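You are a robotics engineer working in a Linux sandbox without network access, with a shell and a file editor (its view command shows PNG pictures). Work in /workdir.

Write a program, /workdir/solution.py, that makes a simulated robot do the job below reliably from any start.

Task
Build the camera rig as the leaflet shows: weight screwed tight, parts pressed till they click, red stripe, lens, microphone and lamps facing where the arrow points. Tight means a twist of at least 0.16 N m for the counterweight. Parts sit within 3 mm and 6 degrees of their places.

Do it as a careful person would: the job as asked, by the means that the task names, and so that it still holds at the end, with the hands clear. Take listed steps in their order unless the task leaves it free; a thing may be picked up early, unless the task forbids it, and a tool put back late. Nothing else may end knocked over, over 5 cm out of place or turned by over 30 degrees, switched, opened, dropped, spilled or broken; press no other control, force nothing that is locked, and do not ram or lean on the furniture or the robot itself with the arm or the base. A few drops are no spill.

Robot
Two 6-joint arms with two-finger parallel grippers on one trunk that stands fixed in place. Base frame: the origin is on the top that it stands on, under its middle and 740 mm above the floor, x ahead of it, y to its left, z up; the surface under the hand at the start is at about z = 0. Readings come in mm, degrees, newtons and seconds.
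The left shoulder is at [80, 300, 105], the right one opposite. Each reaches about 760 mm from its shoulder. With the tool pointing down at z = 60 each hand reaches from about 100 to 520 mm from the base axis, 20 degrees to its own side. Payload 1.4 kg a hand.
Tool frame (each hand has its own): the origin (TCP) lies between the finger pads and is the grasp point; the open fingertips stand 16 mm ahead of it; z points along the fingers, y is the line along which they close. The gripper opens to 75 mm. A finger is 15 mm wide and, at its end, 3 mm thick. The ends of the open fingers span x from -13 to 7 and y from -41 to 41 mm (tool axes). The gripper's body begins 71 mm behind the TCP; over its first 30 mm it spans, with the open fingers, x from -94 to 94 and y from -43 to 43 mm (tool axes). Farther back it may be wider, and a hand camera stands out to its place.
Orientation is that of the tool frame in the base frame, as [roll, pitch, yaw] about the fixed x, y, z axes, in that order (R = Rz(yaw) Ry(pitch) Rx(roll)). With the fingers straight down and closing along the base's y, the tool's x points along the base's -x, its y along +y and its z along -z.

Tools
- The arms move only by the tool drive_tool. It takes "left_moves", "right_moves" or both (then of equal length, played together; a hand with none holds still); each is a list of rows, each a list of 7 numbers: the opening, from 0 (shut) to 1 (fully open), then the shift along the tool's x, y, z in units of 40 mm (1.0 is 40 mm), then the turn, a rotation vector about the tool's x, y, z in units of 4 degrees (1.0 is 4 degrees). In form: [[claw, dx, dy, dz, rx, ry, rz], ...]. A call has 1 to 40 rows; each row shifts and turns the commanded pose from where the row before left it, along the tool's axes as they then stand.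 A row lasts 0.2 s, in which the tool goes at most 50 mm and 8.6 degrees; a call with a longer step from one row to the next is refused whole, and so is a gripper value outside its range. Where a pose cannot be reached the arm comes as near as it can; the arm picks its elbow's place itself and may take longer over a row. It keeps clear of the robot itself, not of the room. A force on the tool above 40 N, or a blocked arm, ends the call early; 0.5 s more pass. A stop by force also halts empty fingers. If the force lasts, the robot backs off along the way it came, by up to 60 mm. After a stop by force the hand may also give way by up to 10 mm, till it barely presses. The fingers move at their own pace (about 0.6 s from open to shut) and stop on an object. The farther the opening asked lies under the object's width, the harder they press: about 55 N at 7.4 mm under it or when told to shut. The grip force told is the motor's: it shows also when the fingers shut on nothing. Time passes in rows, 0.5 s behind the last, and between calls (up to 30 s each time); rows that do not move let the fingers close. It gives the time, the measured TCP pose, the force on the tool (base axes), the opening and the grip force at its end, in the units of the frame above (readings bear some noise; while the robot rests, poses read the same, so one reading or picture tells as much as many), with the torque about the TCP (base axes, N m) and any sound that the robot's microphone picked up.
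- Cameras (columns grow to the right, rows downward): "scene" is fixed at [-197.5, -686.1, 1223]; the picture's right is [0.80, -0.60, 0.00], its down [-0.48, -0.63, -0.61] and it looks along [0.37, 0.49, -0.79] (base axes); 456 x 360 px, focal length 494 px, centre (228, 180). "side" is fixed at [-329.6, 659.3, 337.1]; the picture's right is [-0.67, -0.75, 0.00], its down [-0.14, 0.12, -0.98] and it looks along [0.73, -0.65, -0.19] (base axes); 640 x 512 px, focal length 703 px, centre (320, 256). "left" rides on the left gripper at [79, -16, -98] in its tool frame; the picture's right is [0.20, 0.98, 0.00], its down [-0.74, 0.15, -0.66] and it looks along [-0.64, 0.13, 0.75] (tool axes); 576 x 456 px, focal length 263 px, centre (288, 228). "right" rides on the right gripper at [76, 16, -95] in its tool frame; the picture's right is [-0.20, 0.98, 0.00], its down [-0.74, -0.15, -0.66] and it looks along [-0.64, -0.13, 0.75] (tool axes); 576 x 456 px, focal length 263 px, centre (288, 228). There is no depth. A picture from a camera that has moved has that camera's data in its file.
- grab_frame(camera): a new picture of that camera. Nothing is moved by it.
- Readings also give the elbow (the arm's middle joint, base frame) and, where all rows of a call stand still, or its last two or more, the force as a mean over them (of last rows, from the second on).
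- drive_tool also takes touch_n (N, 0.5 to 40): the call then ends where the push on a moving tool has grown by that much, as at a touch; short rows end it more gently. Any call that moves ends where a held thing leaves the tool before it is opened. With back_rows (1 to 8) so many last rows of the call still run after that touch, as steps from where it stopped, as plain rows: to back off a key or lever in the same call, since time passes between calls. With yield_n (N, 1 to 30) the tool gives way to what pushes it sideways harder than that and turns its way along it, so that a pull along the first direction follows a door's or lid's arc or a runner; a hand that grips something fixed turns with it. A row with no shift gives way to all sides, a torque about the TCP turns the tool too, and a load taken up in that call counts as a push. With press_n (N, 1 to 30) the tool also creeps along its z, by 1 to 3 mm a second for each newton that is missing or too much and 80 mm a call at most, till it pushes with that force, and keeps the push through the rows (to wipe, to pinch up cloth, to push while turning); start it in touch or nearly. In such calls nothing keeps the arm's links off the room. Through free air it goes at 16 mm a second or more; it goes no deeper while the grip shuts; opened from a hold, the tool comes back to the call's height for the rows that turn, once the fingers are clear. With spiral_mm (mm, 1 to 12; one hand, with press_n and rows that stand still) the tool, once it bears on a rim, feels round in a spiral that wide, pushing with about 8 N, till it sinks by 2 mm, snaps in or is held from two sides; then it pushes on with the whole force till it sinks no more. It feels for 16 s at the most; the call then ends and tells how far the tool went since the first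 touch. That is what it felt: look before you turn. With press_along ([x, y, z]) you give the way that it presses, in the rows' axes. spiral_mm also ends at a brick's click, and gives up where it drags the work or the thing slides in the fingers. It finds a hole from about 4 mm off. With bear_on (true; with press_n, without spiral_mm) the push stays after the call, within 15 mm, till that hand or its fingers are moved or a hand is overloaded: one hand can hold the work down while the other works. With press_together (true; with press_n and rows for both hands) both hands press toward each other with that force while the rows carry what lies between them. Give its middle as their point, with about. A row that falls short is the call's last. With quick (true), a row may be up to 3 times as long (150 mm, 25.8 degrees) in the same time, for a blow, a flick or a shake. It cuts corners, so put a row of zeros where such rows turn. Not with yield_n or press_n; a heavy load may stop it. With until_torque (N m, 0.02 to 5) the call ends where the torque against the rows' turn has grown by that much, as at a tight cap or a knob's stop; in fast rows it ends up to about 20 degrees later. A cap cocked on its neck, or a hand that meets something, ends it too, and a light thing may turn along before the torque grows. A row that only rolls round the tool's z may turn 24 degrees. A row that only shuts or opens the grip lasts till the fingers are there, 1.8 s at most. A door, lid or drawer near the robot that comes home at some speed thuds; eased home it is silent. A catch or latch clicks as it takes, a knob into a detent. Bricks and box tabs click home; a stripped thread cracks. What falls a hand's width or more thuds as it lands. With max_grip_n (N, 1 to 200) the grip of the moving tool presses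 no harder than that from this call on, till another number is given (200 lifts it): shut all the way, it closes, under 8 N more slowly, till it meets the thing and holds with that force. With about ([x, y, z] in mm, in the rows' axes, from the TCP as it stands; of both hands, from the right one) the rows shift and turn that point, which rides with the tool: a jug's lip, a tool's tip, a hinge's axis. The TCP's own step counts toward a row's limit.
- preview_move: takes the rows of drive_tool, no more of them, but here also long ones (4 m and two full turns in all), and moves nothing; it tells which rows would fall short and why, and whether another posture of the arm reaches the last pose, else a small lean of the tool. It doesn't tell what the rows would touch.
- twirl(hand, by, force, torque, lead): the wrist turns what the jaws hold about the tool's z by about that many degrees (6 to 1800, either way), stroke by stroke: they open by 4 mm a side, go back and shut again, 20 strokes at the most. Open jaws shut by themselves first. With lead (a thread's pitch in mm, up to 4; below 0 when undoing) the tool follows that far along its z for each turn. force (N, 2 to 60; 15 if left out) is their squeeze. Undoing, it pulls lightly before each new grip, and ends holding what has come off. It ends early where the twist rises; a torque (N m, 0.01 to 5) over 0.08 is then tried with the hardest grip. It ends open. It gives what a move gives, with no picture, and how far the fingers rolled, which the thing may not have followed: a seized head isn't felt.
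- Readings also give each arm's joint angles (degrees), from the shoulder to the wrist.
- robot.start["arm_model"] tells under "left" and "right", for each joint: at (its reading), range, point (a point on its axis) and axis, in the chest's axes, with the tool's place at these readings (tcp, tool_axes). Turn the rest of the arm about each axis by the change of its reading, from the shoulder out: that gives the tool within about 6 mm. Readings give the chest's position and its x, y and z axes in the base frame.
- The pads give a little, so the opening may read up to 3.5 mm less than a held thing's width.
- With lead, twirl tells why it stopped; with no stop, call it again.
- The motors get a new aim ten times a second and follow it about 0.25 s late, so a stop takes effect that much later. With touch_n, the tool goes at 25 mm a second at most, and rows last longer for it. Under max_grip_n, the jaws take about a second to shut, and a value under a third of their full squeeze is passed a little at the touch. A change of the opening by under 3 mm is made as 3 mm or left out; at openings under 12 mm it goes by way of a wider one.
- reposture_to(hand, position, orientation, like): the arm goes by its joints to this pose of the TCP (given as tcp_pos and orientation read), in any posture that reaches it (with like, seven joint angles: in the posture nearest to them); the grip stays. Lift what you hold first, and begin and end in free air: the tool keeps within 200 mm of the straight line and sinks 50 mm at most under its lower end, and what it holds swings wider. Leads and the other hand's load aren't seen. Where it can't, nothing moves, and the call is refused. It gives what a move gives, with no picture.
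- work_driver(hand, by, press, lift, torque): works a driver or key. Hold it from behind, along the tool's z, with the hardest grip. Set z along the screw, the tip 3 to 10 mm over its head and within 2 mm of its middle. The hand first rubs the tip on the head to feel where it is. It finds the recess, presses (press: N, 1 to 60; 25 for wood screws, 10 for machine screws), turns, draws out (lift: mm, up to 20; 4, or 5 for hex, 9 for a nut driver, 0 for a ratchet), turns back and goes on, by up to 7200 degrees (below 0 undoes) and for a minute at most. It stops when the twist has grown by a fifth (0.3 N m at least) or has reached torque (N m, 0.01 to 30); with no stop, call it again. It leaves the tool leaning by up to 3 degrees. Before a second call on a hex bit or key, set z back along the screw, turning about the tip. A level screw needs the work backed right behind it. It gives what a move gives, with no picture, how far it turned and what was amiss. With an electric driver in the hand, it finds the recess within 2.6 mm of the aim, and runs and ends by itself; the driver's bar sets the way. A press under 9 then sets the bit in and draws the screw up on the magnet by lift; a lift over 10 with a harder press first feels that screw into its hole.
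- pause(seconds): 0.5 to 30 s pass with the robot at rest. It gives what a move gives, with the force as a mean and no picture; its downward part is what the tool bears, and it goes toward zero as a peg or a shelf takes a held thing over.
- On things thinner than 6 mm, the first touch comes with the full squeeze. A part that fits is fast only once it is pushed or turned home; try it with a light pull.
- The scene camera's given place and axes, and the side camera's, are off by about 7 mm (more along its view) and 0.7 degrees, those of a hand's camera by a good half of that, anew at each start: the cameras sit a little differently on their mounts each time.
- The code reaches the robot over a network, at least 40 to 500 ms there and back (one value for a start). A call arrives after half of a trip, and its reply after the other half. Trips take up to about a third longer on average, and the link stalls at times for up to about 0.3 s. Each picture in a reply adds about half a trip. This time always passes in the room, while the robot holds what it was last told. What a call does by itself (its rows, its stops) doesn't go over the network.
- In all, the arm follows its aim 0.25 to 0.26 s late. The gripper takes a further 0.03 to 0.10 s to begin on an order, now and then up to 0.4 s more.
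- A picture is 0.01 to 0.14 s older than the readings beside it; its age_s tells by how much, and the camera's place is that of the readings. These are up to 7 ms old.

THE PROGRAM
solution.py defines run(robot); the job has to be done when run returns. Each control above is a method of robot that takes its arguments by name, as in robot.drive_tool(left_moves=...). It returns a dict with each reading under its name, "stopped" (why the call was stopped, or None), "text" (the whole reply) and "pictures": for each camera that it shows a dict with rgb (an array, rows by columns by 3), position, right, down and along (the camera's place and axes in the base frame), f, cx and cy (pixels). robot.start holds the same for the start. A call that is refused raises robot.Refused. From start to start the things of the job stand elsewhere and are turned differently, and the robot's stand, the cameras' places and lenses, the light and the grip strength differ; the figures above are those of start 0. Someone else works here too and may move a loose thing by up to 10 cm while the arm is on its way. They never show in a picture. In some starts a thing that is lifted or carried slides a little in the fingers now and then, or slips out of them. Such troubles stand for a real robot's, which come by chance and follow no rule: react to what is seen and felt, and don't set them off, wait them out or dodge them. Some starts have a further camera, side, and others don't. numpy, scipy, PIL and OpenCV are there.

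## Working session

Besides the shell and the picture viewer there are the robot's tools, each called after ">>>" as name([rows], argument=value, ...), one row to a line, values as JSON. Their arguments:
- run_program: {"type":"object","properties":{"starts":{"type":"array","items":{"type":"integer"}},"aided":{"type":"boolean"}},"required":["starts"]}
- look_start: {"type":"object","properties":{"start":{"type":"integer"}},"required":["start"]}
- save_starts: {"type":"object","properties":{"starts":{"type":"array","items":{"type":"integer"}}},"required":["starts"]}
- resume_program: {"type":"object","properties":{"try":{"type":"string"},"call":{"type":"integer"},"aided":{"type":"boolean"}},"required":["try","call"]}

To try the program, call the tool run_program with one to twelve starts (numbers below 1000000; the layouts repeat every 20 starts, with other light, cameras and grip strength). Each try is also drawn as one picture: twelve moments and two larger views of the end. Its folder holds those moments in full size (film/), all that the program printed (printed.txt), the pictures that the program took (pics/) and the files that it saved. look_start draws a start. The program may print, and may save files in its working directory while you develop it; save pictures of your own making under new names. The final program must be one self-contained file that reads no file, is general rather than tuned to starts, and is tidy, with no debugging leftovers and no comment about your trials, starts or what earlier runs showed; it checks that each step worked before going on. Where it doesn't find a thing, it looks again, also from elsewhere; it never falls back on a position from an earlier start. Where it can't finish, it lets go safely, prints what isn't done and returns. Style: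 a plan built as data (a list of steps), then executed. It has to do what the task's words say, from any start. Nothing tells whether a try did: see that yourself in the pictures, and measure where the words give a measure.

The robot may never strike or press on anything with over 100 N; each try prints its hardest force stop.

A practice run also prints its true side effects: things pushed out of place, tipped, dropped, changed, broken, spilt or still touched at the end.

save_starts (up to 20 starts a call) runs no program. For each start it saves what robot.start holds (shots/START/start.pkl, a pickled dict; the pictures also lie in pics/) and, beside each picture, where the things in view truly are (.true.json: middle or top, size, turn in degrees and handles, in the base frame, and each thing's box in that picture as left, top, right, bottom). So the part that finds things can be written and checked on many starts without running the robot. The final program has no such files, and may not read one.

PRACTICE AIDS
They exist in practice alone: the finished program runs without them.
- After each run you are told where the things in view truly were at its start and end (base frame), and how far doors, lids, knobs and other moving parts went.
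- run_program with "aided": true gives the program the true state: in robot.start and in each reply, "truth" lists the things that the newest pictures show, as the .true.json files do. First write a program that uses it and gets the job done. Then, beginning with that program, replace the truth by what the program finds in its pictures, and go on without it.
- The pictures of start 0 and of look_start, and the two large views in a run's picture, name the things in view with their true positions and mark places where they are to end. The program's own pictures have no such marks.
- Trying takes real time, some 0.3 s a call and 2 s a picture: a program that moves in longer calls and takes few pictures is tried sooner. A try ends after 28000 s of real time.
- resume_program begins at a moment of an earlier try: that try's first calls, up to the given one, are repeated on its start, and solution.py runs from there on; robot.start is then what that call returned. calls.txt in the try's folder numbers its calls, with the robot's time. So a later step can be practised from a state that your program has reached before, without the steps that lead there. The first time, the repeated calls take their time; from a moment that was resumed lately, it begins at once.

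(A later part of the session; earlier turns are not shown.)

```bash
cd /workdir && cat src/a_geometry.py src/c_parts.py src/e_arm.py
```

```text
import copy
import itertools

import cv2
import numpy as np
from scipy import ndimage
from scipy.spatial.transform import Rotation

# ---------------------------------------------------------------- geometry

EX, EY, EZ = np.eye(3)


def unit(v):
    v = np.asarray(v, float)
    return v / np.maximum(np.linalg.norm(v, axis=-1, keepdims=True), 1e-12)


def norm(v):
    return float(np.linalg.norm(v))


def cross(a, b):
    a, b = np.asarray(a), np.asarray(b)
    return np.stack([a[..., 1] * b[..., 2] - a[..., 2] * b[..., 1],
                     a[..., 2] * b[..., 0] - a[..., 0] * b[..., 2],
                     a[..., 0] * b[..., 1] - a[..., 1] * b[..., 0]], -1)


def exp_rot(w):
    """Rotation matrix of a rotation vector (radians)."""
    return cv2.Rodrigues(np.asarray(w, float))[0]


def log_rot(R):
    """Rotation vector (radians) of a rotation matrix."""
    return Rotation.from_matrix(R).as_rotvec()


def rot(axis, degrees):
    return exp_rot(unit(axis) * np.radians(degrees))


def angle_between(a, b):
    return float(np.degrees(np.arccos(np.clip(unit(a) @ unit(b), -1, 1))))


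def turn_between(a, b):
    """The least rotation that takes direction a to direction b."""
    axis = cross(unit(a), unit(b))
    return rot(axis, angle_between(a, b)) if norm(axis) > 1e-9 else np.eye(3)


def pose(p=(0, 0, 0), R=None):
    T = np.eye(4)
    T[:3, 3] = p
    if R is not None:
        T[:3, :3] = R
    return T


def inv(T):
    return pose(-T[:3, :3].T @ T[:3, 3], T[:3, :3].T)


def apply(T, points):
    return np.asarray(points, float) @ T[:3, :3].T + T[:3, 3]


def shifted(T, by):
    return pose(T[:3, 3] + by, T[:3, :3])


def turned(T, R, about):
    """The pose T after the rotation R about a point, both in the outer frame."""
    return pose(about + R @ (T[:3, 3] - about), R @ T[:3, :3])


def nudged(T, step):
    """The pose T after a small shift and turn (6 numbers) in its own axes."""
    return T @ pose(step[:3], exp_rot(step[3:]))


def difference(A, B):
    """The step that nudges pose A to pose B."""
    D = inv(A) @ B
    return np.r_[D[:3, 3], log_rot(D[:3, :3])]


def gap(A, B):
    """Distance (mm) and angle (degrees) between two poses."""
    d = difference(A, B)
    return norm(d[:3]), float(np.degrees(norm(d[3:])))


def between(A, B, share):
    return nudged(A, difference(A, B) * share)


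def adjoint(T):
    """Maps a step in the axes of T to the same step in the outer frame."""
    R, (x, y, z) = T[:3, :3], T[:3, 3]
    A = np.zeros((6, 6))
    A[:3, :3] = A[3:, 3:] = R
    A[:3, 3:] = np.array([[0, -z, y], [z, 0, -x], [-y, x, 0]]) @ R
    return A


def spread(mm, degrees):
    """Six standard deviations of a pose, from those of its place and of its turn."""
    return np.r_[np.broadcast_to(mm, 3), np.radians(np.broadcast_to(degrees, 3))]


def freedom(T, frame, deviations):
    """The covariance of a step of the pose T, from deviations along and about the axes of another frame."""
    A = adjoint(inv(T) @ frame)
    return A @ np.diag(np.square(deviations)) @ A.T


def carried(T, balls):
    """Balls (x, y, z, radius) as they lie at each of the poses T."""
    moved = np.empty(T.shape[:-2] + balls.shape, np.float32)
    moved[..., :3] = balls[:, :3] @ np.swapaxes(T[..., :3, :3], -1, -2) + T[..., None, :3, 3]
    moved[..., 3] = balls[:, 3]
    return moved


def apart(first, second):
    """The least gap between two sets of balls, or between each pair of many."""
    a, b = np.float32(first), np.float32(second)
    squares = ((a[..., :3] ** 2).sum(-1)[..., None] + (b[..., :3] ** 2).sum(-1)[..., None, :]
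               - 2 * a[..., :3] @ np.swapaxes(b[..., :3], -1, -2))
    return (np.sqrt(np.maximum(squares, 0)) - a[..., 3:] - b[..., None, :, 3]).min((-1, -2))


# ---------------------------------------------------------------- the things on the table

BOARD_TOP = 10.0
SLOTS = ((0, -25, 4), (0, 25, 4))


class Grip:
    """A way to pinch a part: the pads' middle, the axis they close along and the width there."""

    def __init__(self, point, axis, width, cost=0.0, shallow=(0, 4, 8), step=15):
        self.point, self.axis, self.width = np.array(point, float), axis, width
        self.cost, self.shallow, self.step = cost, shallow, step

    def opening(self, room):
        """How far to open the fingers, given the room that the narrowest opening would leave outside them."""
        return min(self.width + np.clip(room + 4, 8, 24), FULL_OPENING)

    def poses(self):
        """Tool poses in the part's frame, all round the closing axis, each with its cost."""
        for tilt, flip, back in itertools.product(np.arange(-180, 180, self.step), (1, -1), self.shallow):
            z, y = rot(self.axis, tilt) @ -EZ, flip * self.axis
            yield (pose(self.point - back * z, np.c_[cross(y, z), y, z]),
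                   self.cost + 0.08 * back + 0.5 * (min(abs(tilt), 90) / 60) ** 2)


class Part:
    """A kind of thing, in its own frame: x is its width, -y its front, z = 0 its underside."""

    def __init__(self, solids, grips=(), turns=1, guards=None):
        """turns is its symmetry about z. guards stand for a roughly known thing when keeping clear of it."""
        self.shape = Shape(solids)
        self.symmetries = np.array([pose(R=rot(EZ, 360 * k / turns)) for k in range(turns)])
        self.exact = guards is None
        self.boxes = guards or [(pose(), s.corners.min(0), s.corners.max(0), s.rounding) for s in solids]
        self.skin = Skin(self.shape)
        points = np.r_[self.skin.points, self.shape.rims[::8], self.shape.corners[::1 + len(self.shape.corners) // 60]]
        self.balls = np.pad(np.maximum(points, (-np.inf, -np.inf, 0)), ((0, 0), (0, 1)))
        grasps = [(grip, T, cost) for grip in grips for T, cost in grip.poses() if self.admits(grip, T, -T[:3, 2])]
        self.rises = np.array([self.admits(grip, T, EZ) for grip, T, _ in grasps])
        self.grips = [grip for grip, _, _ in grasps]
        self.grasps = np.array([T for _, T, _ in grasps])
        self.costs = np.array([cost for _, _, cost in grasps])

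    def admits(self, grip, T, way):
        """Whether the hand can come to this grasp from a direction and shut without meeting the part elsewhere."""
        for opening, back in ((grip.width + 5, 0), *((grip.opening(room), back) for room in (0, 20) for back in (15, 35))):
            balls = carried(shifted(T, back * way), hand_balls(opening))
            if (self.shape.clearance(balls[:, :3]) - balls[:, 3]).min() < 1.5:
                return False
        return True

    def with_grasp(self, hold, grip):
        """This part with one more grasp, listed last."""
        part = copy.copy(self)
        part.grips, part.grasps = self.grips + [grip], np.r_[self.grasps, [hold]]
        part.rises, part.costs = np.r_[self.rises, self.admits(grip, hold, EZ)], np.r_[self.costs, 0]
        return part

    def room_beside(self, hold, grip):
        """For each grasp, the gap between that hand and another one that has the part at a pose."""
        other, room = carried(hold, hand_balls(grip.opening(6))), np.full(len(self.grasps), -1.0)
        for own in dict.fromkeys(self.grips):
            index = np.flatnonzero([own is each for each in self.grips] & (self.grasps[:, :3, 2] @ hold[:3, 2] < 0.3))
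            room[index] = apart(carried(self.grasps[index], hand_balls(own.opening(6))), other)
        return np.minimum(room, 15)


def pane(y, z):
    """A filter with its tab, standing at y and z."""
    return [box(62, (y - 2, y + 2), (z, z + 54.4), 'orange'), box(23.4, (y - 2, y + 2), (z + 54.4, z + 69.8), 'orange')]


def tub(length):
    walls = [box(length - 16, sorted((side * 76, side * 82)), (0, 62), 'plastic') for side in (-1, 1)]
    walls += [box(sorted((side * (length / 2 - 7), side * (length / 2 - 1))), 150, (0, 62), 'plastic') for side in (-1, 1)]
    guards = [(pose(), (-x, -y, 0), (x, y, z), 5) for x, y, z in
              ((length / 2, 70, 68), (length / 2 - 13, 83, 68), (length / 2 - 45, 60, 118))]
    return Part([*walls, box(length - 30, 140, (0, 42), 'cloth')], turns=2, guards=guards)


def leaflet():
    face = Solid([[(x, 0, 0), (x, 150, 265), (x, 153, 263), (x, 4, 0)] for x in (-210, 210)], 'print')
    return Part([face], guards=[(pose(R=rot(EX, -29.5)), (-210, 0, 0), (210, 60, 305), 8)])


def make_parts():
    arrow = [[(0, -76.6, z), (16.3, -55.5, z), (-16.3, -55.5, z)] for z in (16.8, 17.2)]
    channels = [box(sorted((side * x0, side * x1)), (-12.3, y), (40.3, 87.8), 'black')
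                for side in (-1, 1) for x0, x1, y in ((31.8, 35, -3.8), (27, 31.8, -9.5))]
    stand = [box(80, 84, (0, 4), 'brown'), box(80, (-42, -27.3), (4, 16), 'brown'),
             box(80, (27.3, 42), (4, 16), 'brown'), box(80, 45.4, (4, 16), 'brown')]
    return {
        'board': Part([box(799, 299, (0, BOARD_TOP), 'white', 2)], turns=2),
        'foot': Part([box(149.6, 179.6, (-1, 17), 'black', 3.6), *peg(0, -15, (17, 35.3), 14, 14),
                      lathe([(17, 4.3), (30, 4.3), (31, 3.3)], 'steel', (0, 62), sides=12), Solid(arrow, 'red')]),
        'weight': Part([lathe([(0, 23), (1, 24), (30, 24), (32, 22)], 'steel'),
                        lathe([(8.2, 24.2), (24, 24.2)], 'black')],
                       [Grip((0, 0, 20), EY, 48, shallow=(0, 6))], turns=24),
        'column': Part([box(25.6, 25.6, (0, 99.4), 'blue', 0.8), *peg(0, 0, (99.4, 109.7), 16, 16)],
                       [Grip((0, 0, 78), EY, 26, shallow=(0, 7))], turns=4),
        'rail': Part([box(280, 30, (-0.3, 16.1), 'black', 2.4), *peg(0, 0, (16.1, 24.5), 21.5, 15.8),
                      *peg(115, 0, (16.1, 27.8), 12, 12), *peg(-115, 0, (16.1, 27.8), 12, 12),
                      box(278.6, (-15.2, -14.8), (5.8, 10.2), 'red')],
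                     [Grip((0, 0, 17), EY, 30, shallow=(1.5, 4, 7))]),
        'camera': Part([box(100, (-20.3, 19.5), (0, 65.4), 'black', 4.5), *peg(0, -0.4, (65.4, 73.5), 12, 12),
                        lathe([(65.4, 7.8), (70.2, 7.8)], 'mirror', (35.4, 1.6), sides=16),
                        lathe([(70.2, 7.8), (71.2, 6.8)], 'steel', (35.4, 1.6), sides=16),
                        lathe([(65.4, 3.9), (68.4, 3.9)], 'red', (-36, -4.5), sides=12),
                        lathe([(-20.3, 24.7), (-58, 24.7)], 'black', (8.2, 34.4), 'y'),
                        lathe([(-54, 25), (-51.4, 25)], 'red', (8.2, 34.4), 'y')],
                       [Grip((-33, 0, 50), EY, 40, shallow=(0, 8)), Grip((8.2, -38, 38), EX, 50, 0.5, shallow=(0,))]),
        'microphone': Part([box(21.4, 29, (0, 19), 'red', 1),
                            lathe([(-44.3, 10.7), (-37.4, 14.8), (-3.3, 14.8)], 'foam', (0, 29.8), 'y', 16),
                            lathe([(-3.3, 10.4), (31.4, 10.4)], 'black', (0, 29.8), 'y', 16)],
                           [Grip((0, -12, 30), EX, 30, shallow=(0, 6)), Grip((0, 10, 26), EX, 21, shallow=(0, 6))]),
        'lamp': Part([box(27.5, 27.5, (0, 40.3), 'black', 1.5), box(69.8, (-3.8, 11.9), (40.3, 96), 'black', 1.8),
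                      box(58.6, (-4.2, -3.8), (44.3, 91.8), 'panel'), *channels,
                      box(70, (-12.3, -3.8), (40.3, 43.8), 'black')],
                     [Grip((0, 4, 84), EY, 16, shallow=(0, 6)), Grip((0, 0, 20), EX, 27.5, 0.3, shallow=(0, 6)),
                      Grip((0, 0, 20), EY, 27.5, 0.3, shallow=(0, 6)), Grip((0, 2, 72), EX, 70, 1.5, shallow=(0, 8))]),
        'filter': Part(pane(0, 0),
                       [Grip((0, 0, 67), EY, 4, shallow=(0, 4), step=7.5), Grip((0, 0, 68), EX, 23.4, shallow=(4, 8), step=7.5),
                        Grip((24, 0, 40), EY, 4, shallow=(0,), step=7.5), Grip((0, 0, 6), EY, 4, shallow=(0,)),
                        Grip((0, 0, 42), EX, 62, 0.5, shallow=(4,), step=7.5)], turns=2),
        'stand': Part(stand, turns=2),
        'full stand': Part(stand + [solid for slot in SLOTS for solid in pane(*slot[1:])], turns=2),
        'leaflet': leaflet(), 'long tub': tub(280), 'short tub': tub(220),
    }


# ---------------------------------------------------------------- the arms

JOINT_PLACES = np.array([(0, 0, 0), (20, 0, 0), (0, 0, 264.1), (0, 0, 252.2), (0, 0, 74.0), (0, 0, 0)])
JOINT_AXES = (2, 1, 1, 1, 0, 2)
JOINT_RANGES = np.array([(-110, 110), (-60, 116), (18, 159), (-72, 100), (-80, 80), (-116, 116)], float)
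JOINT_STIFFNESS = np.array([300, 380, 330, 29, 20, 12], float)
WRIST_TO_TCP = np.array([44.0, 0, 166.3])
LINK_MASSES = ((1, 1.4, (0, 0, 132)), (2, 1.0, (0, 0, 126)), (3, 0.45, (-40, 0, 74)),
               (4, 0.4, (0, 0, 35)), (5, 0.7, (9, 0, 86)))
FULL_OPENING = 75.0
# A finger's cross-sections: z, lowest x, highest x, thickness.
FINGER = np.array([(15.5, -4, 7.5, 3), (0, -16, 9, 6), (-20, -33, 10, 12), (-38, -47, 11, 17), (-62, -64, 11, 23)])


def link_frames(q):
    """The frames of the six links and of the tool at joint angles q, from the shoulder's base."""
    angles = np.radians(q)
    frames = np.empty(angles.shape[:-1] + (7, 4, 4))
    T = np.eye(4)
    for j, axis in enumerate(JOINT_AXES):
        step = np.tile(pose(JOINT_PLACES[j]), angles.shape[:-1] + (1, 1))
        a, b = (axis + 1) % 3, (axis + 2) % 3
        step[..., a, a] = step[..., b, b] = np.cos(angles[..., j])
        step[..., b, a] = np.sin(angles[..., j])
        step[..., a, b] = -step[..., b, a]
        frames[..., j, :, :] = T = T @ step
    frames[..., 6, :, :] = T @ pose(WRIST_TO_TCP)
    return frames


def solve_joints(T):
    """Joint angles for tool poses T. Out of reach, the elbow comes out straight."""
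    shoulder, upper, fore, link = np.linalg.norm(JOINT_PLACES[1:5], axis=1)
    wrist = T[..., :3, 3] - T[..., :3, :3] @ WRIST_TO_TCP
    heading = np.arctan2(wrist[..., 1], wrist[..., 0])
    outward = np.stack([np.cos(heading), np.sin(heading), 0 * heading], -1)
    x, z = T[..., :3, 0], T[..., :3, 2]
    pitch = np.arctan2((z * outward).sum(-1), z[..., 2]) % (2 * np.pi)
    side = np.arcsin(np.clip((z * cross(outward, EZ)).sum(-1), -1, 1))
    hinge = np.cos(pitch)[..., None] * outward - np.sin(pitch)[..., None] * EZ
    roll = np.arctan2((x * cross(z, hinge)).sum(-1), (x * hinge).sum(-1))
    r = (wrist * outward).sum(-1) - shoulder - link * np.sin(pitch)
    h = wrist[..., 2] - link * np.cos(pitch)
    elbow = np.arccos(np.clip((r * r + h * h - upper ** 2 - fore ** 2) / (2 * upper * fore), -1, 1))
    lean = np.arctan2(r, h) - np.arctan2(fore * np.sin(elbow), upper + fore * np.cos(elbow))
    return np.degrees(np.stack([heading, lean, elbow, pitch - lean - elbow, side, roll], -1))


def gravity_torques(frames):
    torques = np.zeros(frames.shape[:-3] + (6,))
    for link, mass, place in LINK_MASSES:
        middle = frames[..., link, :3, :] @ np.r_[place, 1]
        for j in range(link + 1):
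            moment = cross(middle - frames[..., j, :3, 3], -9.81e-3 * mass * EZ)
            torques[..., j] += (moment * frames[..., j, :3, JOINT_AXES[j]]).sum(-1)
    return torques


def finger_outlines(opening):
    """Corners of convex pieces that cover the fingers and their slide, in the tool's frame."""
    pieces = [box((-92, 8), max(opening + 46, 70), (-72, -61), 'hand').corners,
              box((-92, 10), 90, (-110, -72), 'hand').corners]
    for side in (-1, 1):
        rings = [[(x, side * (opening / 2 + y), z) for x in (x0, x1) for y in (0, thick)]
                 for z, x0, x1, thick in FINGER]
        pieces += [np.array(a + b) for a, b in zip(rings, rings[1:])]
    return pieces


def ball_row(start, end, radius, count):
    return np.c_[np.linspace(start, end, count), np.full(count, radius)]


def finger_balls(opening):
    """Balls (x, y, z, radius) that fill both fingers."""
    rows = []
    for z in (14, 9, 3, -4, -12, -21, -32, -44, -56):
        x0, x1, thick = [np.interp(-z, -FINGER[:, 0], column) for column in FINGER.T[1:]]
        radius = thick / 2
        for side in (-1, 1):
            y = side * (opening / 2 + radius)
            rows.append(ball_row((x0 + radius / 2, y, z), (x1 - radius / 2, y, z), radius,
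                                 int((x1 - x0) / (radius + 6)) + 2))
    return np.concatenate(rows)


WRIST_BALLS = ball_row((-44, 0, -105), (-44, 0, -180), 35, 4)


def hand_balls(opening, camera=np.array([80, 0, -97])):
    """Balls that fill the gripper with its fingers and its camera."""
    edge = max(32, opening / 2 + 10)
    return np.concatenate(
        [finger_balls(opening), WRIST_BALLS,
         ball_row((-80, 0, -95), (-80, 0, -95), 22, 1), ball_row((-10, 0, -125), camera + (5, 0, -10), 11, 6),
         ball_row(camera + (9, 0, -9), camera + (9, 0, -9), 24, 1)]
        + [ball_row((-82, y, -70), (0, y, -70), 16, 5) for y in np.linspace(-edge, edge, 5)])


LINK_BALLS = ((1, ball_row((0, 0, 110), (0, 0, 264), 46, 4)), (2, ball_row((-45, 0, 10), (0, 0, 252), 40, 7)),
              (3, ball_row((-15, 0, 0), (-58, 0, 74), 42, 3)))


def tool_reading(reply, hand):
    R = Rotation.from_euler('xyz', reply[f'{hand}_orientation'], degrees=True).as_matrix()
    return pose(reply[f'{hand}_tcp_pos'], R)


class Arm:
    """One arm: its readings, and the estimate of how its true pose differs from them."""

    # The unknowns: joint offsets, sag and play under gravity, and small steps of
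    # the base, of the camera's mount and of the tool (whatever else is left).
    OFFSET, SAG, PLAY, BASE, MOUNT, REST = (slice(6 * i, 6 * i + 6) for i in range(6))
    REST_SPREAD = spread(0.8, 0.2)
    SPREAD = np.r_[(1.5, 1.5, 1.5, 3.5, 3, 3), (0, 0.12, 0.12, 0.4, 0.4, 0.4), (0, 0.2, 0.2, 0.25, 0.25, 0.25),
                   spread(15, 0.5), spread(4, 0.5), REST_SPREAD]

    def __init__(self, name, start):
        self.name = name
        self.side = 1 if name == 'left' else -1
        joints = np.array(start['arm_model'][name]['point']) + start['chest position']
        self.given_base = pose((*joints[0, :2], joints[1, 2]))
        self.errors = np.zeros(len(self.SPREAD))
        self.slots = self.grip = None
        self.reading = tool_reading(start, name)
        self.claw = self.opening = start[f'{name}_opening']
        self.given_mount = inv(self.reading) @ View(start['pictures'][name]).T

    def correct(self, step):
        self.errors += step

    @property
    def base(self):
        return nudged(self.given_base, self.errors[self.BASE])

    @property
    def mount(self):
        return nudged(self.given_mount, self.errors[self.MOUNT])

    def deflection(self, q):
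        torques = gravity_torques(link_frames(q))
        return (self.errors[self.OFFSET] + self.errors[self.SAG] * torques
                + self.errors[self.PLAY] * np.tanh(torques / 0.08))

    def joints(self, reading=None):
        """The true joint angles at a reading of the tool's pose."""
        q = solve_joints(inv(self.given_base) @ (self.reading if reading is None else reading))
        return q + self.deflection(q)

    def place(self, reading=None):
        """The tool's true pose."""
        return nudged(self.tool_at(self.joints(reading)), self.errors[self.REST])

    def tool_at(self, q):
        return self.base @ link_frames(q)[..., 6, :, :]

    def solve(self, T):
        return solve_joints(inv(self.base) @ T)

    def eased(self, T):
        """The tool poses T, leant outwards about the TCP as far as the wrist needs to reach them."""
        T = T.copy()
        for _ in range(3):
            q = self.solve(T)
            excess = np.clip(q[..., 3] - min(self.errors[self.OFFSET][3], 0) - JOINT_RANGES[3, 1] + 4, 0, 15)
            heading = np.radians(q[..., 0])
            axis = np.stack([np.sin(heading), -np.cos(heading), 0 * heading], -1)
            lean = Rotation.from_rotvec((0.7 * np.radians(excess)[..., None] * axis).reshape(-1, 3))
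            T[..., :3, :3] = lean.as_matrix().reshape(T[..., :3, :3].shape) @ T[..., :3, :3]
        return T

    def readings_for(self, T):
        """What the tool's pose reads when it truly is at T."""
        true = self.solve(T @ inv(nudged(np.eye(4), self.errors[self.REST])))
        q = true
        for _ in range(3):
            q = true - self.deflection(q)
        return self.given_base @ link_frames(q)[..., 6, :, :]

    def margin(self, q):
        """Degrees to the nearest joint limit, both as read and as it truly is."""
        offset = self.errors[self.OFFSET]
        low, high = JOINT_RANGES[:, 0] + np.maximum(offset, 0), JOINT_RANGES[:, 1] + np.minimum(offset, 0)
        return np.minimum(q - low, high - q).min(-1)

    def jacobian(self, size):
        """The tool's step for a step of each unknown."""
        frames = link_frames(self.joints())
        back = inv(frames[6])
        turns = np.radians([adjoint(back @ frames[j])[:, 3 + axis] for j, axis in enumerate(JOINT_AXES)]).T
        torques = gravity_torques(frames)
        J = np.zeros((6, size))
        J[:, self.slots] = np.hstack([turns, turns * torques, turns * np.tanh(torques / 0.08),
                                      adjoint(back), np.zeros((6, 6)), np.eye(6)])
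        return J

    def lead(self, force, point):
        """The pose to aim at, so that the soft joints put a force (N) on a point that does not give way."""
        q = solve_joints(inv(self.given_base) @ self.reading)
        frames = self.base @ link_frames(self.joints())
        torques = [cross(point - frames[j, :3, 3], force) @ frames[j, :3, axis] / 1000 for j, axis in enumerate(JOINT_AXES)]
        return self.given_base @ link_frames(q + np.degrees(torques / JOINT_STIFFNESS))[6]

    def link_balls(self, q):
        """Balls that fill the links at joint angles q, in the base frame."""
        frames = self.base @ link_frames(q)
        return np.concatenate([carried(frames[..., link, :, :], balls) for link, balls in LINK_BALLS], -2)

    def hand_balls(self, opening):
        return hand_balls(opening, self.mount[:3, 3])

    def balls(self):
        """Balls that fill the whole arm as it stands."""
        return np.concatenate([self.link_balls(self.joints()), carried(self.place(), self.hand_balls(self.opening))])
```

```bash
cd /workdir && cat src/f_world.py src/g_search.py
```

```text
# ---------------------------------------------------------------- where everything is


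class Body:
    """One thing. Its pose T is given in its parent's frame: the base, a hand or another body."""

    def __init__(self, name, part):
        self.name, self.part = name, part
        self.T = self.parent = self.slots = None

    @property
    def shape(self):
        return self.part.shape

    def correct(self, step):
        if self.T is not None:
            self.T = nudged(self.T, step)

    def place(self):
        return self.T if self.parent is None else self.parent.place() @ self.T

    def middle(self):
        return apply(self.place(), self.shape.middle)

    def jacobian(self, size):
        J = np.zeros((6, size)) if self.parent is None else adjoint(inv(self.T)) @ self.parent.jacobian(size)
        J[:, self.slots] += np.eye(6)
        return J


class World:
    """A joint estimate (a Kalman filter) of the arms' errors and the bodies' poses."""

    def __init__(self, robot):
        self.robot = robot
        self.members, self.bodies, self.cov = [], [], np.zeros((0, 0))
        self.arms = [self.add(Arm(name, robot.start), Arm.SPREAD) for name in ('left', 'right')]
        for arm in self.arms:
            J = arm.jacobian(len(self.cov))[:3]
            self.cov = self.posterior(J.T @ J / 3.0 ** 2)

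    def add(self, member, deviations):
        size = len(self.cov)
        member.slots = np.arange(size, size + len(deviations))
        self.cov = np.pad(self.cov, (0, len(deviations)))
        self.cov[member.slots, member.slots] = np.square(deviations)
        self.members.append(member)
        return member

    def new_body(self, name, part):
        self.bodies.append(self.add(Body(name, part), np.zeros(6)))
        return self.bodies[-1]

    def known(self):
        return [body for body in self.bodies if body.T is not None]

    def held_by(self, arm):
        return next((body for body in self.known() if body.parent is arm), None)

    def put(self, body, T, deviations, parent=None):
        """Sets a body's pose afresh; the deviations are along and about its parent's axes."""
        body.T, body.parent = T, parent
        self.cov[body.slots], self.cov[:, body.slots] = 0, 0
        self.loosen(body, deviations)

    def rename(self, body, like):
        """Describes a symmetric body by a like pose."""
        A = adjoint(inv(like))
        body.T = body.T @ like
        self.cov[body.slots] = A @ self.cov[body.slots]
        self.cov[:, body.slots] = self.cov[:, body.slots] @ A.T

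    def loosen(self, body, deviations):
        """Allows for a body having moved; in a hand it turns about the pads."""
        frame = pose() if body.parent in self.arms else pose(body.T[:3, 3])
        self.cov[np.ix_(body.slots, body.slots)] += freedom(body.T, frame, deviations)

    def unsettle(self, arm, deviations):
        """Allows for an arm being bent by more than the model tells."""
        rest = arm.slots[Arm.REST]
        self.cov[rest, rest] += np.square(deviations)

    def posterior(self, information):
        cov = np.linalg.solve(np.eye(len(self.cov)) + self.cov @ information, self.cov)
        return (cov + cov.T) / 2

    def read(self, reply):
        for arm in self.arms:
            self.stand(arm, tool_reading(reply, arm.name))
            arm.opening = reply[f'{arm.name}_opening']

    def stand(self, arm, reading):
        """Takes the arm to stand at this reading. Its leftover error fades as it moves."""
        distance, angle = gap(arm.reading, reading)
        keep, rest = np.exp(-distance / 250 - angle / 40 - 0.003), arm.slots[Arm.REST]
        arm.reading = reading
        arm.errors[Arm.REST] *= keep
        self.cov[rest] *= keep
        self.cov[:, rest] *= keep
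        self.cov[rest, rest] += (1 - keep ** 2) * Arm.REST_SPREAD ** 2

    def snap(self, arm):
        """A new view from a hand's camera."""
        view = View(self.robot.grab_frame(camera=arm.name)['pictures'][arm.name])
        self.stand(arm, view.T @ inv(arm.given_mount))
        view.arm, view.reading, view.opening = arm, arm.reading, arm.opening
        view.robot = np.concatenate([arm.link_balls(arm.joints())[:-3]] + [a.balls() for a in self.arms if a is not arm])
        self.mount_camera(view)
        return view

    def mount_camera(self, view):
        """Places a view's camera as now estimated, and blinds it where the robot shows."""
        arm = view.arm
        view.T = arm.place(view.reading) @ arm.mount
        doubt = np.sqrt(self.cov.diagonal()[arm.slots[Arm.MOUNT]][:3].max())
        view.hide([apply(inv(arm.mount), piece) for piece in finger_outlines(view.opening)],
                  carried(inv(view.T), view.robot), int(3 + 3 * doubt))

    def links(self, arm, bodies):
        """Each body's pose in the arm's camera, and its step for a step of each unknown."""
        size, back = len(self.cov), inv(arm.place() @ arm.mount)
        camera = adjoint(inv(arm.mount)) @ arm.jacobian(size)
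        camera[:, arm.slots[Arm.MOUNT]] += np.eye(6)
        seen = [back @ body.place() for body in bodies]
        return seen, [body.jacobian(size) - adjoint(inv(T)) @ camera for body, T in zip(bodies, seen)]

    def shift(self, step):
        for member in self.members:
            member.correct(step[member.slots])

    def hints(self, view, bodies):
        """Searches by colour for bodies whose outline is too uncertain to be matched at once.

        Returns a step of the unknowns that fits what it found, and the information to start from."""
        size, known = len(self.cov), self.known()
        information, pull = np.zeros((size, size)), np.zeros(size)
        seen, links = self.links(view.arm, known)
        scene = [(body.shape, T) for body, T in zip(known, seen)]
        for body in bodies:
            k, cov = known.index(body), self.posterior(information)
            outline, doubt = Outline(view, scene, k), links[k] @ cov @ links[k].T
            if outline.weight.sum() > 10 and outline.doubt(view, seen[k], doubt) > 3:
                others = [(b.part, T) for b, T in zip(known, seen) if b is not body and b.name != 'board']
                expected = nudged(seen[k], links[k] @ cov @ pull)
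                found = Silhouettes([view], [np.eye(4)], others).around(body.part, expected, doubt)
                weight = np.diag(spread(2.5, np.degrees(2.5 / body.shape.radius)) ** -2)
                information += links[k].T @ weight @ links[k]
                pull += links[k].T @ weight @ difference(seen[k], found)
        return self.posterior(information) @ pull, information

    def fit(self, view, doubtful=(), ignored=()):
        """Updates the estimate by the edges in a view, unless they disagree with it.

        Returns for each body how much of its outline should show, and what share of that does."""
        arm, bodies, size = view.arm, self.known(), len(self.cov)
        self.stand(arm, view.reading)
        moved, information = self.hints(view, doubtful)
        self.shift(moved)
        shown, fitting = {}, {body: body not in ignored for body in bodies}
        for stage, least_blur in enumerate((1.6, 1.2, 0.9, 0.7, 0.7)):
            seen, links = self.links(arm, bodies)
            scene = [(body.shape, T) for body, T in zip(bodies, seen)]
            cov, outlines, blurs = self.posterior(information), {}, {}
            for k, body in enumerate(bodies):
                outline = Outline(view, scene, k) if body.part.exact and body not in ignored else None
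                if outline and outline.weight.sum() > 2:
                    doubt = outline.doubt(view, seen[k], links[k] @ cov @ links[k].T)
                    blurs[k] = np.clip(1.5 * doubt, least_blur, 6 / (1 + stage))
                    outline.match(view, int(1.5 + 2.6 * blurs[k]))
                    outlines[k] = outline
            for _ in range(3):
                information, pull = np.zeros((size, size)), np.zeros(size)
                for k, outline in outlines.items():
                    if fitting[bodies[k]]:
                        H, g = outline.evidence(view, seen[k], blurs[k], bodies[k].shape.radius)
                        information += links[k].T @ H @ links[k]
                        pull += links[k].T @ g
                step = self.posterior(information) @ (pull + information @ moved) - moved
                self.shift(step)
                moved += step
                seen = [nudged(T, link @ step) for T, link in zip(seen, links)]
            shown = {bodies[k]: outline.support(view, seen[k]) for k, outline in outlines.items()}
            if stage >= 2:
                fitting.update({body: share > 0.5 for body, (_, share) in shown.items()})
            if stage >= 3 and max(blurs.values(), default=0) < 0.8:
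                break
        if sum(length * (share - 0.6) for length, share in shown.values()) > 0:
            self.cov = self.posterior(information)
        else:
            self.shift(-moved)
        view.T = arm.place() @ arm.mount
        return shown


# ---------------------------------------------------------------- finding things


class Silhouettes:
    """Scores poses of a part by how well the colours in some views agree with it."""

    def __init__(self, views, cameras, known):
        """cameras are the views' poses. known lists (part, pose) of things that hide or explain pixels."""
        self.views, self.cameras, self.depths, self.unexplained = views, cameras, [], []
        for view, camera in zip(views, cameras):
            h, w = view.blind.shape
            scene = [(part.shape, inv(camera) @ T) for part, T in known]
            depth, stuff = cast(view.rays(np.mgrid[2.5:w:6, 2.5:h:6].T.reshape(-1, 2)), scene)
            depth += np.where(np.isin(stuff, (STUFF['print'], STUFF['cloth'])), -15, 8)
            depth = cv2.resize(np.float32(depth).reshape(-(-h // 6), -1), (w, h), interpolation=cv2.INTER_NEAREST)
            depth[view.blind] = depth[[0, -1]] = depth[:, [0, -1]] = -np.inf
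            mask = np.zeros((h, w), np.uint8)
            for shape, T in (entry for entry, (part, _) in zip(scene, known) if part.exact):
                points = apply(T, shape.rims)
                ahead = points[:, 2] > 15
                pixels = np.clip(view.project(points), -4000, 4000).round().astype(np.int32)
                for k in np.unique(shape.owner[ahead]):
                    cv2.fillConvexPoly(mask, cv2.convexHull(pixels[ahead & (shape.owner == k)]), 1)
            self.depths.append(depth)
            self.unexplained.append(cv2.dilate(mask, np.ones((3, 3), np.uint8)) == 0)

    def lookup(self, k, points, stuff, perfect=False):
        """The likeness of points, given in the frame of view k's camera, to their stuff."""
        view = self.views[k]
        h, w = view.blind.shape
        scale = np.float32(view.f) / np.maximum(points[..., 2], np.float32(0.01))
        x = np.clip(points[..., 0] * scale + np.float32(view.centre[0] + 0.5), 0, w - 1).astype(np.int32)
        y = np.clip(points[..., 1] * scale + np.float32(view.centre[1] + 0.5), 0, h - 1).astype(np.int32)
        pixel = y * w + x
        value = np.int8(25) if perfect else view.likeness.take(stuff * h * w + pixel)
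        return value * ((points[..., 2] < self.depths[k].take(pixel)) & ((value < 0) | self.unexplained[k].take(pixel)))

    def score(self, part, poses, perfect=False):
        """The area that agrees, less what disagrees or spills into the halo; if perfect, all the area in view."""
        skin, total = part.skin, np.zeros(len(poses))
        for k, camera in enumerate(self.cameras):
            T = (inv(camera) @ poses).astype(np.float32)
            middle = T[:, :3, :3] @ part.shape.middle + T[:, :3, 3]
            radius, view = part.shape.radius, self.views[k]
            near = np.flatnonzero((np.abs(middle[:, :2]) - radius < (middle[:, 2:] + radius) * view.centre / view.f).all(1))
            T, middle = T[near], middle[near]
            facing = (-(middle[:, None] @ T[:, :3, :3])[:, 0] @ DIRECTIONS.T).argmax(1)
            turn, shift = T[:, :3, :3].transpose(0, 2, 1), T[:, None, :3, 3]
            areas = skin.areas[facing]
            gain = (self.lookup(k, skin.points.astype(np.float32) @ turn + shift, skin.stuff, perfect) * areas).sum(1)
            if not perfect:
                gain -= areas.sum(1) * np.maximum(self.lookup(k, skin.halos[facing] @ turn + shift, skin.main), 0).mean(1)
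            closeness = (400 / np.maximum(np.linalg.norm(middle, axis=1), 80)) ** 1.5
            total[near] += closeness * gain / 25
        return total

    def around(self, part, T, cov):
        """The best pose near T, drawn with the covariance of a step from it."""
        chance = np.random.default_rng(0)
        values, vectors = np.linalg.eigh(cov)
        root = vectors * np.sqrt(np.maximum(values, 0))
        mean, width = np.zeros(6), 1.5 * np.eye(6)
        for _ in range(9):
            draws = mean + chance.normal(size=(400, 6)) @ width
            steps = draws @ root.T
            scores = self.score(part, T @ stepped(steps))
            scores -= 0.004 * np.abs(scores).max() * (draws ** 2).sum(1)
            best = draws[np.argsort(-scores)[:40]]
            mean, width = best.mean(0), np.linalg.cholesky(1.3 * np.cov(best.T) + 1e-4 * np.eye(6)).T
        return nudged(T, root @ mean)

    def spots(self, stuff, heights, count, unlikely):
        """Places above the table at which the views agree best with a stuff."""
        grid = np.mgrid[110:690:8, -720:720:8].astype(np.float32).transpose(1, 2, 0)
        votes = np.full(grid.shape[:2], -np.inf)
        for height in heights:
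            points = np.concatenate([grid, np.full_like(grid[..., :1], height)], -1)
            layer = sum(self.lookup(k, apply(inv(camera), points), stuff).astype(float)
                        for k, camera in enumerate(self.cameras))
            votes = np.maximum(votes, ndimage.uniform_filter(layer, 2))
        votes[np.hypot(grid[..., 0] - 60, 1.3 * np.maximum(np.abs(grid[..., 1]) - 300, 0)) > 640] = 0
        votes[unlikely(points)] *= 0.1
        spots = []
        while len(spots) < count and votes.max() > 5:
            spots.append(grid[np.unravel_index(votes.argmax(), votes.shape)])
            votes[np.linalg.norm(grid - spots[-1], axis=2) < 22] = 0
        return spots


def stepped(steps):
    """The poses that these steps lead to."""
    T = np.tile(np.eye(4), (len(steps), 1, 1))
    T[:, :3, :3], T[:, :3, 3] = Rotation.from_rotvec(steps[:, 3:]).as_matrix(), steps[:, :3]
    return T


SIDES_DOWN = [np.eye(3), rot(EX, 90), rot(EX, -90), rot(EY, 90), rot(EY, -90), rot(EX, 180)]


class Finder:
    """Looks for one body in views whose cameras are placed, given the other bodies."""

    def __init__(self, world, views, body):
        self.views, self.body, self.part = views, body, body.part
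        self.loose = len(self.part.grasps) > 0
        self.others = [other for other in world.known() if other is not body]
        self.floors = [other for other in self.others if other.name in ('board', 'foot') and self.loose]
        known = [(b.part, b.place()) for b in self.others if b.name != 'board' or not self.part.exact]
        self.silhouettes = Silhouettes(views, [view.T for view in views], known)

    def rested(self, poses):
        """The poses, raised or lowered until the part lies on the table, the board or the foot."""
        points = carried(poses, self.part.balls)[..., :3]
        floor = np.full(points.shape[:2], BOARD_TOP if self.body.name in ('foot', 'stand') else 0.0)
        for other in self.floors:
            _, _, high, rounding = other.part.boxes[0]
            over = (np.abs(apply(inv(other.place()), points)[..., :2]) < high[:2]).all(2)
            floor[over] = np.maximum(floor[over], other.place()[2, 3] + high[2] + rounding)
        poses = poses.copy()
        poses[:, 2, 3] += (floor - points[..., 2]).max(1)
        return poses

    def candidates(self, count):
        """Distinct poses that explain the pictures' colours best."""
        part, chance = self.part, np.random.default_rng(0)
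        middle, loose = part.shape.middle, self.loose
        spots = self.silhouettes.spots(part.skin.main, np.linspace(6, BOARD_TOP + 0.8 * part.shape.high[2], 4), 50 if loose else 80,
                                       self.in_furniture)
        if not spots:
            return []
        yaws = [rot(EZ, yaw) for yaw in range(0, 360, 20)]
        turns = np.array([yaw @ R for R in SIDES_DOWN[:6 if loose else 1] for yaw in yaws])
        poses = np.tile(np.eye(4), (len(spots) * len(turns), 1, 1))
        poses[:, :3, :3] = np.tile(turns, (len(spots), 1, 1))
        poses[:, :3, 3] = np.repeat(np.pad(spots, ((0, 0), (0, 1))), len(turns), 0) - poses[:, :3, :3] @ middle
        poses = self.rested(poses)
        scores = self.rate(poses)
        for scale, keep in zip(np.geomspace(1, 0.1, 12), np.geomspace(70, 3 * count, 12).astype(int)):
            chosen = self.distinct(poses, scores, keep)
            poses, scores = poses[chosen], scores[chosen]
            parents = np.repeat(poses, 900 // keep, 0)
            n, mm = len(parents), 8 + 0.1 * part.shape.radius
            steps = scale * chance.normal(size=(n, 6)) * spread((mm, mm, 0), (16, 16, 14))
            steps[:, 3:5] *= loose * (chance.random((n, 1)) < 0.4)
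            steps[:, 3:] *= chance.random((n, 1)) < 0.7
            about, moves = parents[:, :3] @ np.r_[middle, 1], stepped(steps)
            moves[:, :3, 3] += about - (moves[:, :3, :3] @ about[:, :, None])[:, :, 0]
            children = self.rested(moves @ parents)
            poses, scores = np.r_[poses, children], np.r_[scores, self.rate(children)]
        return poses[self.distinct(poses, scores, count, 2)]

    def rate(self, poses):
        """The colour score: a little less for poses that lean or lie, much less inside a tub or the leaflet."""
        scores = self.silhouettes.score(self.part, poses)
        lean = np.arccos(np.minimum(np.abs(poses[:, 2, :3]).max(1), 1))
        doubt = 0.12 * np.minimum(lean, 0.3) + 0.02 * (poses[:, 2, 2] < 0.7)
        return scores - np.abs(scores) * (doubt + 0.8 * self.in_furniture(poses[:, :3] @ np.r_[self.part.shape.middle, 1]))

    def in_furniture(self, points):
        inside = np.zeros(points.shape[:-1], bool)
        for other in (other for other in self.others if not other.part.exact):
            xy = apply(inv(other.place()), points)[..., :2]
            inside |= ((xy > other.shape.low[:2] + 6) & (xy < other.shape.high[:2] - 6)).all(-1)
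        return inside

    def distinct(self, poses, scores, count, apartness=1):
        """Indices of the best poses, leaving out those close to a better one."""
        shape, chosen, free = self.part.shape, [], scores.copy()
        probes = np.c_[shape.middle + 0.5 * shape.radius * np.r_[np.eye(3), -np.eye(3)], np.ones(6)].T
        marks = (poses @ probes)[:, :3]
        while len(chosen) < count and np.isfinite(free.max()):
            chosen.append(free.argmax())
            near = np.flatnonzero(np.linalg.norm(marks.mean(2) - marks[chosen[-1]].mean(1), axis=1) < shape.radius)
            like = (poses[chosen[-1]] @ self.part.symmetries @ probes)[:, None, :3]
            apart = np.linalg.norm(marks[near] - like, axis=2).max(2).min(0)
            free[near[apart < apartness * min(0.25 * shape.radius, 20)]] = -np.inf
        return chosen

    def polish(self, T, cov):
        """Fits the pose to the edges in the views. Returns it with its outline's length and the share found."""
        shape, start = self.part.shape, T
        sizes = [view.sees(view.project(apply(inv(view.T) @ T, self.part.skin.points))).mean()
                 / norm(view.T[:3, 3] - apply(T, shape.middle)) for view in self.views]
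        views = [self.views[k] for k in np.argsort(sizes)[::-1][:6] if sizes[k] > 0]
        scenes = [[(b.shape, inv(view.T) @ b.place()) for b in self.others] for view in views]
        prior, outlines = np.linalg.inv(cov), []
        for blur in (3, 1.8, 1.1, 0.8):
            outlines = [(view, Outline(view, [(shape, inv(view.T) @ T), *scene], 0, most=200))
                        for view, scene in zip(views, scenes)]
            outlines = [(view, outline) for view, outline in outlines if outline.weight.sum() > 1]
            for view, outline in outlines:
                outline.match(view, int(1.5 + 2.6 * blur))
            for _ in range(4):
                terms = [outline.evidence(view, inv(view.T) @ T, blur, shape.radius) for view, outline in outlines]
                T = nudged(T, np.linalg.solve(prior + sum(H for H, _ in terms),
                                              prior @ difference(T, start) + sum(g for _, g in terms)))
        shown = np.array([outline.support(view, inv(view.T) @ T) for view, outline in outlines] + [(1e-3, 0)])
        return T, shown[:, 0].sum(), np.average(shown[:, 1], weights=shown[:, 0])

    def agreement(self, T):
        """From -1 to 1: how well the colours agree with a pose."""
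        score, most = [self.silhouettes.score(self.part, T[None], perfect)[0] for perfect in (False, True)]
        return score / (most + 0.1 * self.part.skin.areas.sum(1).mean())

    def denies(self, T):
        """Whether the views would show the body at this pose, and do not."""
        score, most = [self.silhouettes.score(self.part, T[None], perfect)[0] for perfect in (False, True)]
        return most > 0.2 * self.part.skin.areas.sum(1).mean() and score < 0.1 * most

    def near(self, T, cov):
        """The pose that suits the views best, of T and of those that it may have moved to."""
        guesses = [T] + [self.silhouettes.around(self.part, T, scale ** 2 * cov) for scale in (0.4, 1)]
        fits = [self.polish(guess, 0.1 * cov) for guess in guesses]
        merits = [(length * share + 5) / (length + 15) + 0.3 * self.agreement(found) for found, length, share in fits]
        return fits[np.argmax(np.add(merits, (0.06, 0, 0)))][0]

    def merit(self, T, length, share):
        fitting = length > 12 and share > 0.6 and self.agreement(T) > 0.15
        return self.rate(T[None])[0] * share ** 2 if fitting else 0

    def best(self, candidates):
        """The best of the candidates and of their like turned round, and whether it stands flat; or None."""
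        if not self.part.exact:
            return next(((T, True) for T in candidates[:1] if self.agreement(T) > 0.4 and not self.in_furniture(apply(T, self.part.shape.middle))), None)
        upright = np.diag(spread((8, 8, 0.01), (0.01, 0.01, 5)) ** 2)
        cov = np.diag(spread(8, 8) ** 2) if self.loose else upright
        fits = [self.polish(T, cov) for T in candidates]
        if fits and len(self.part.symmetries) == 1:
            T = max(fits, key=lambda fit: self.merit(*fit))[0]
            fits.append(self.polish(T @ turned(pose(), rot(EZ, 180), self.part.shape.middle), cov))
        fit = max(fits, key=lambda fit: self.merit(*fit), default=None)
        if fit is None or self.merit(*fit) <= 0:
            return None
        T = fit[0]
        if self.loose and angle_between(T[:3, 2], EZ) < 12:
            level = turned(T, turn_between(T[:3, 2], EZ), apply(T, self.part.shape.middle))
            flat = self.polish(self.rested(level[None])[0], upright)
            if flat[2] > fit[2] - 0.1 and self.merit(*flat) > 0.6 * self.merit(*fit):
                return flat[0], True
        return T, not self.loose
```

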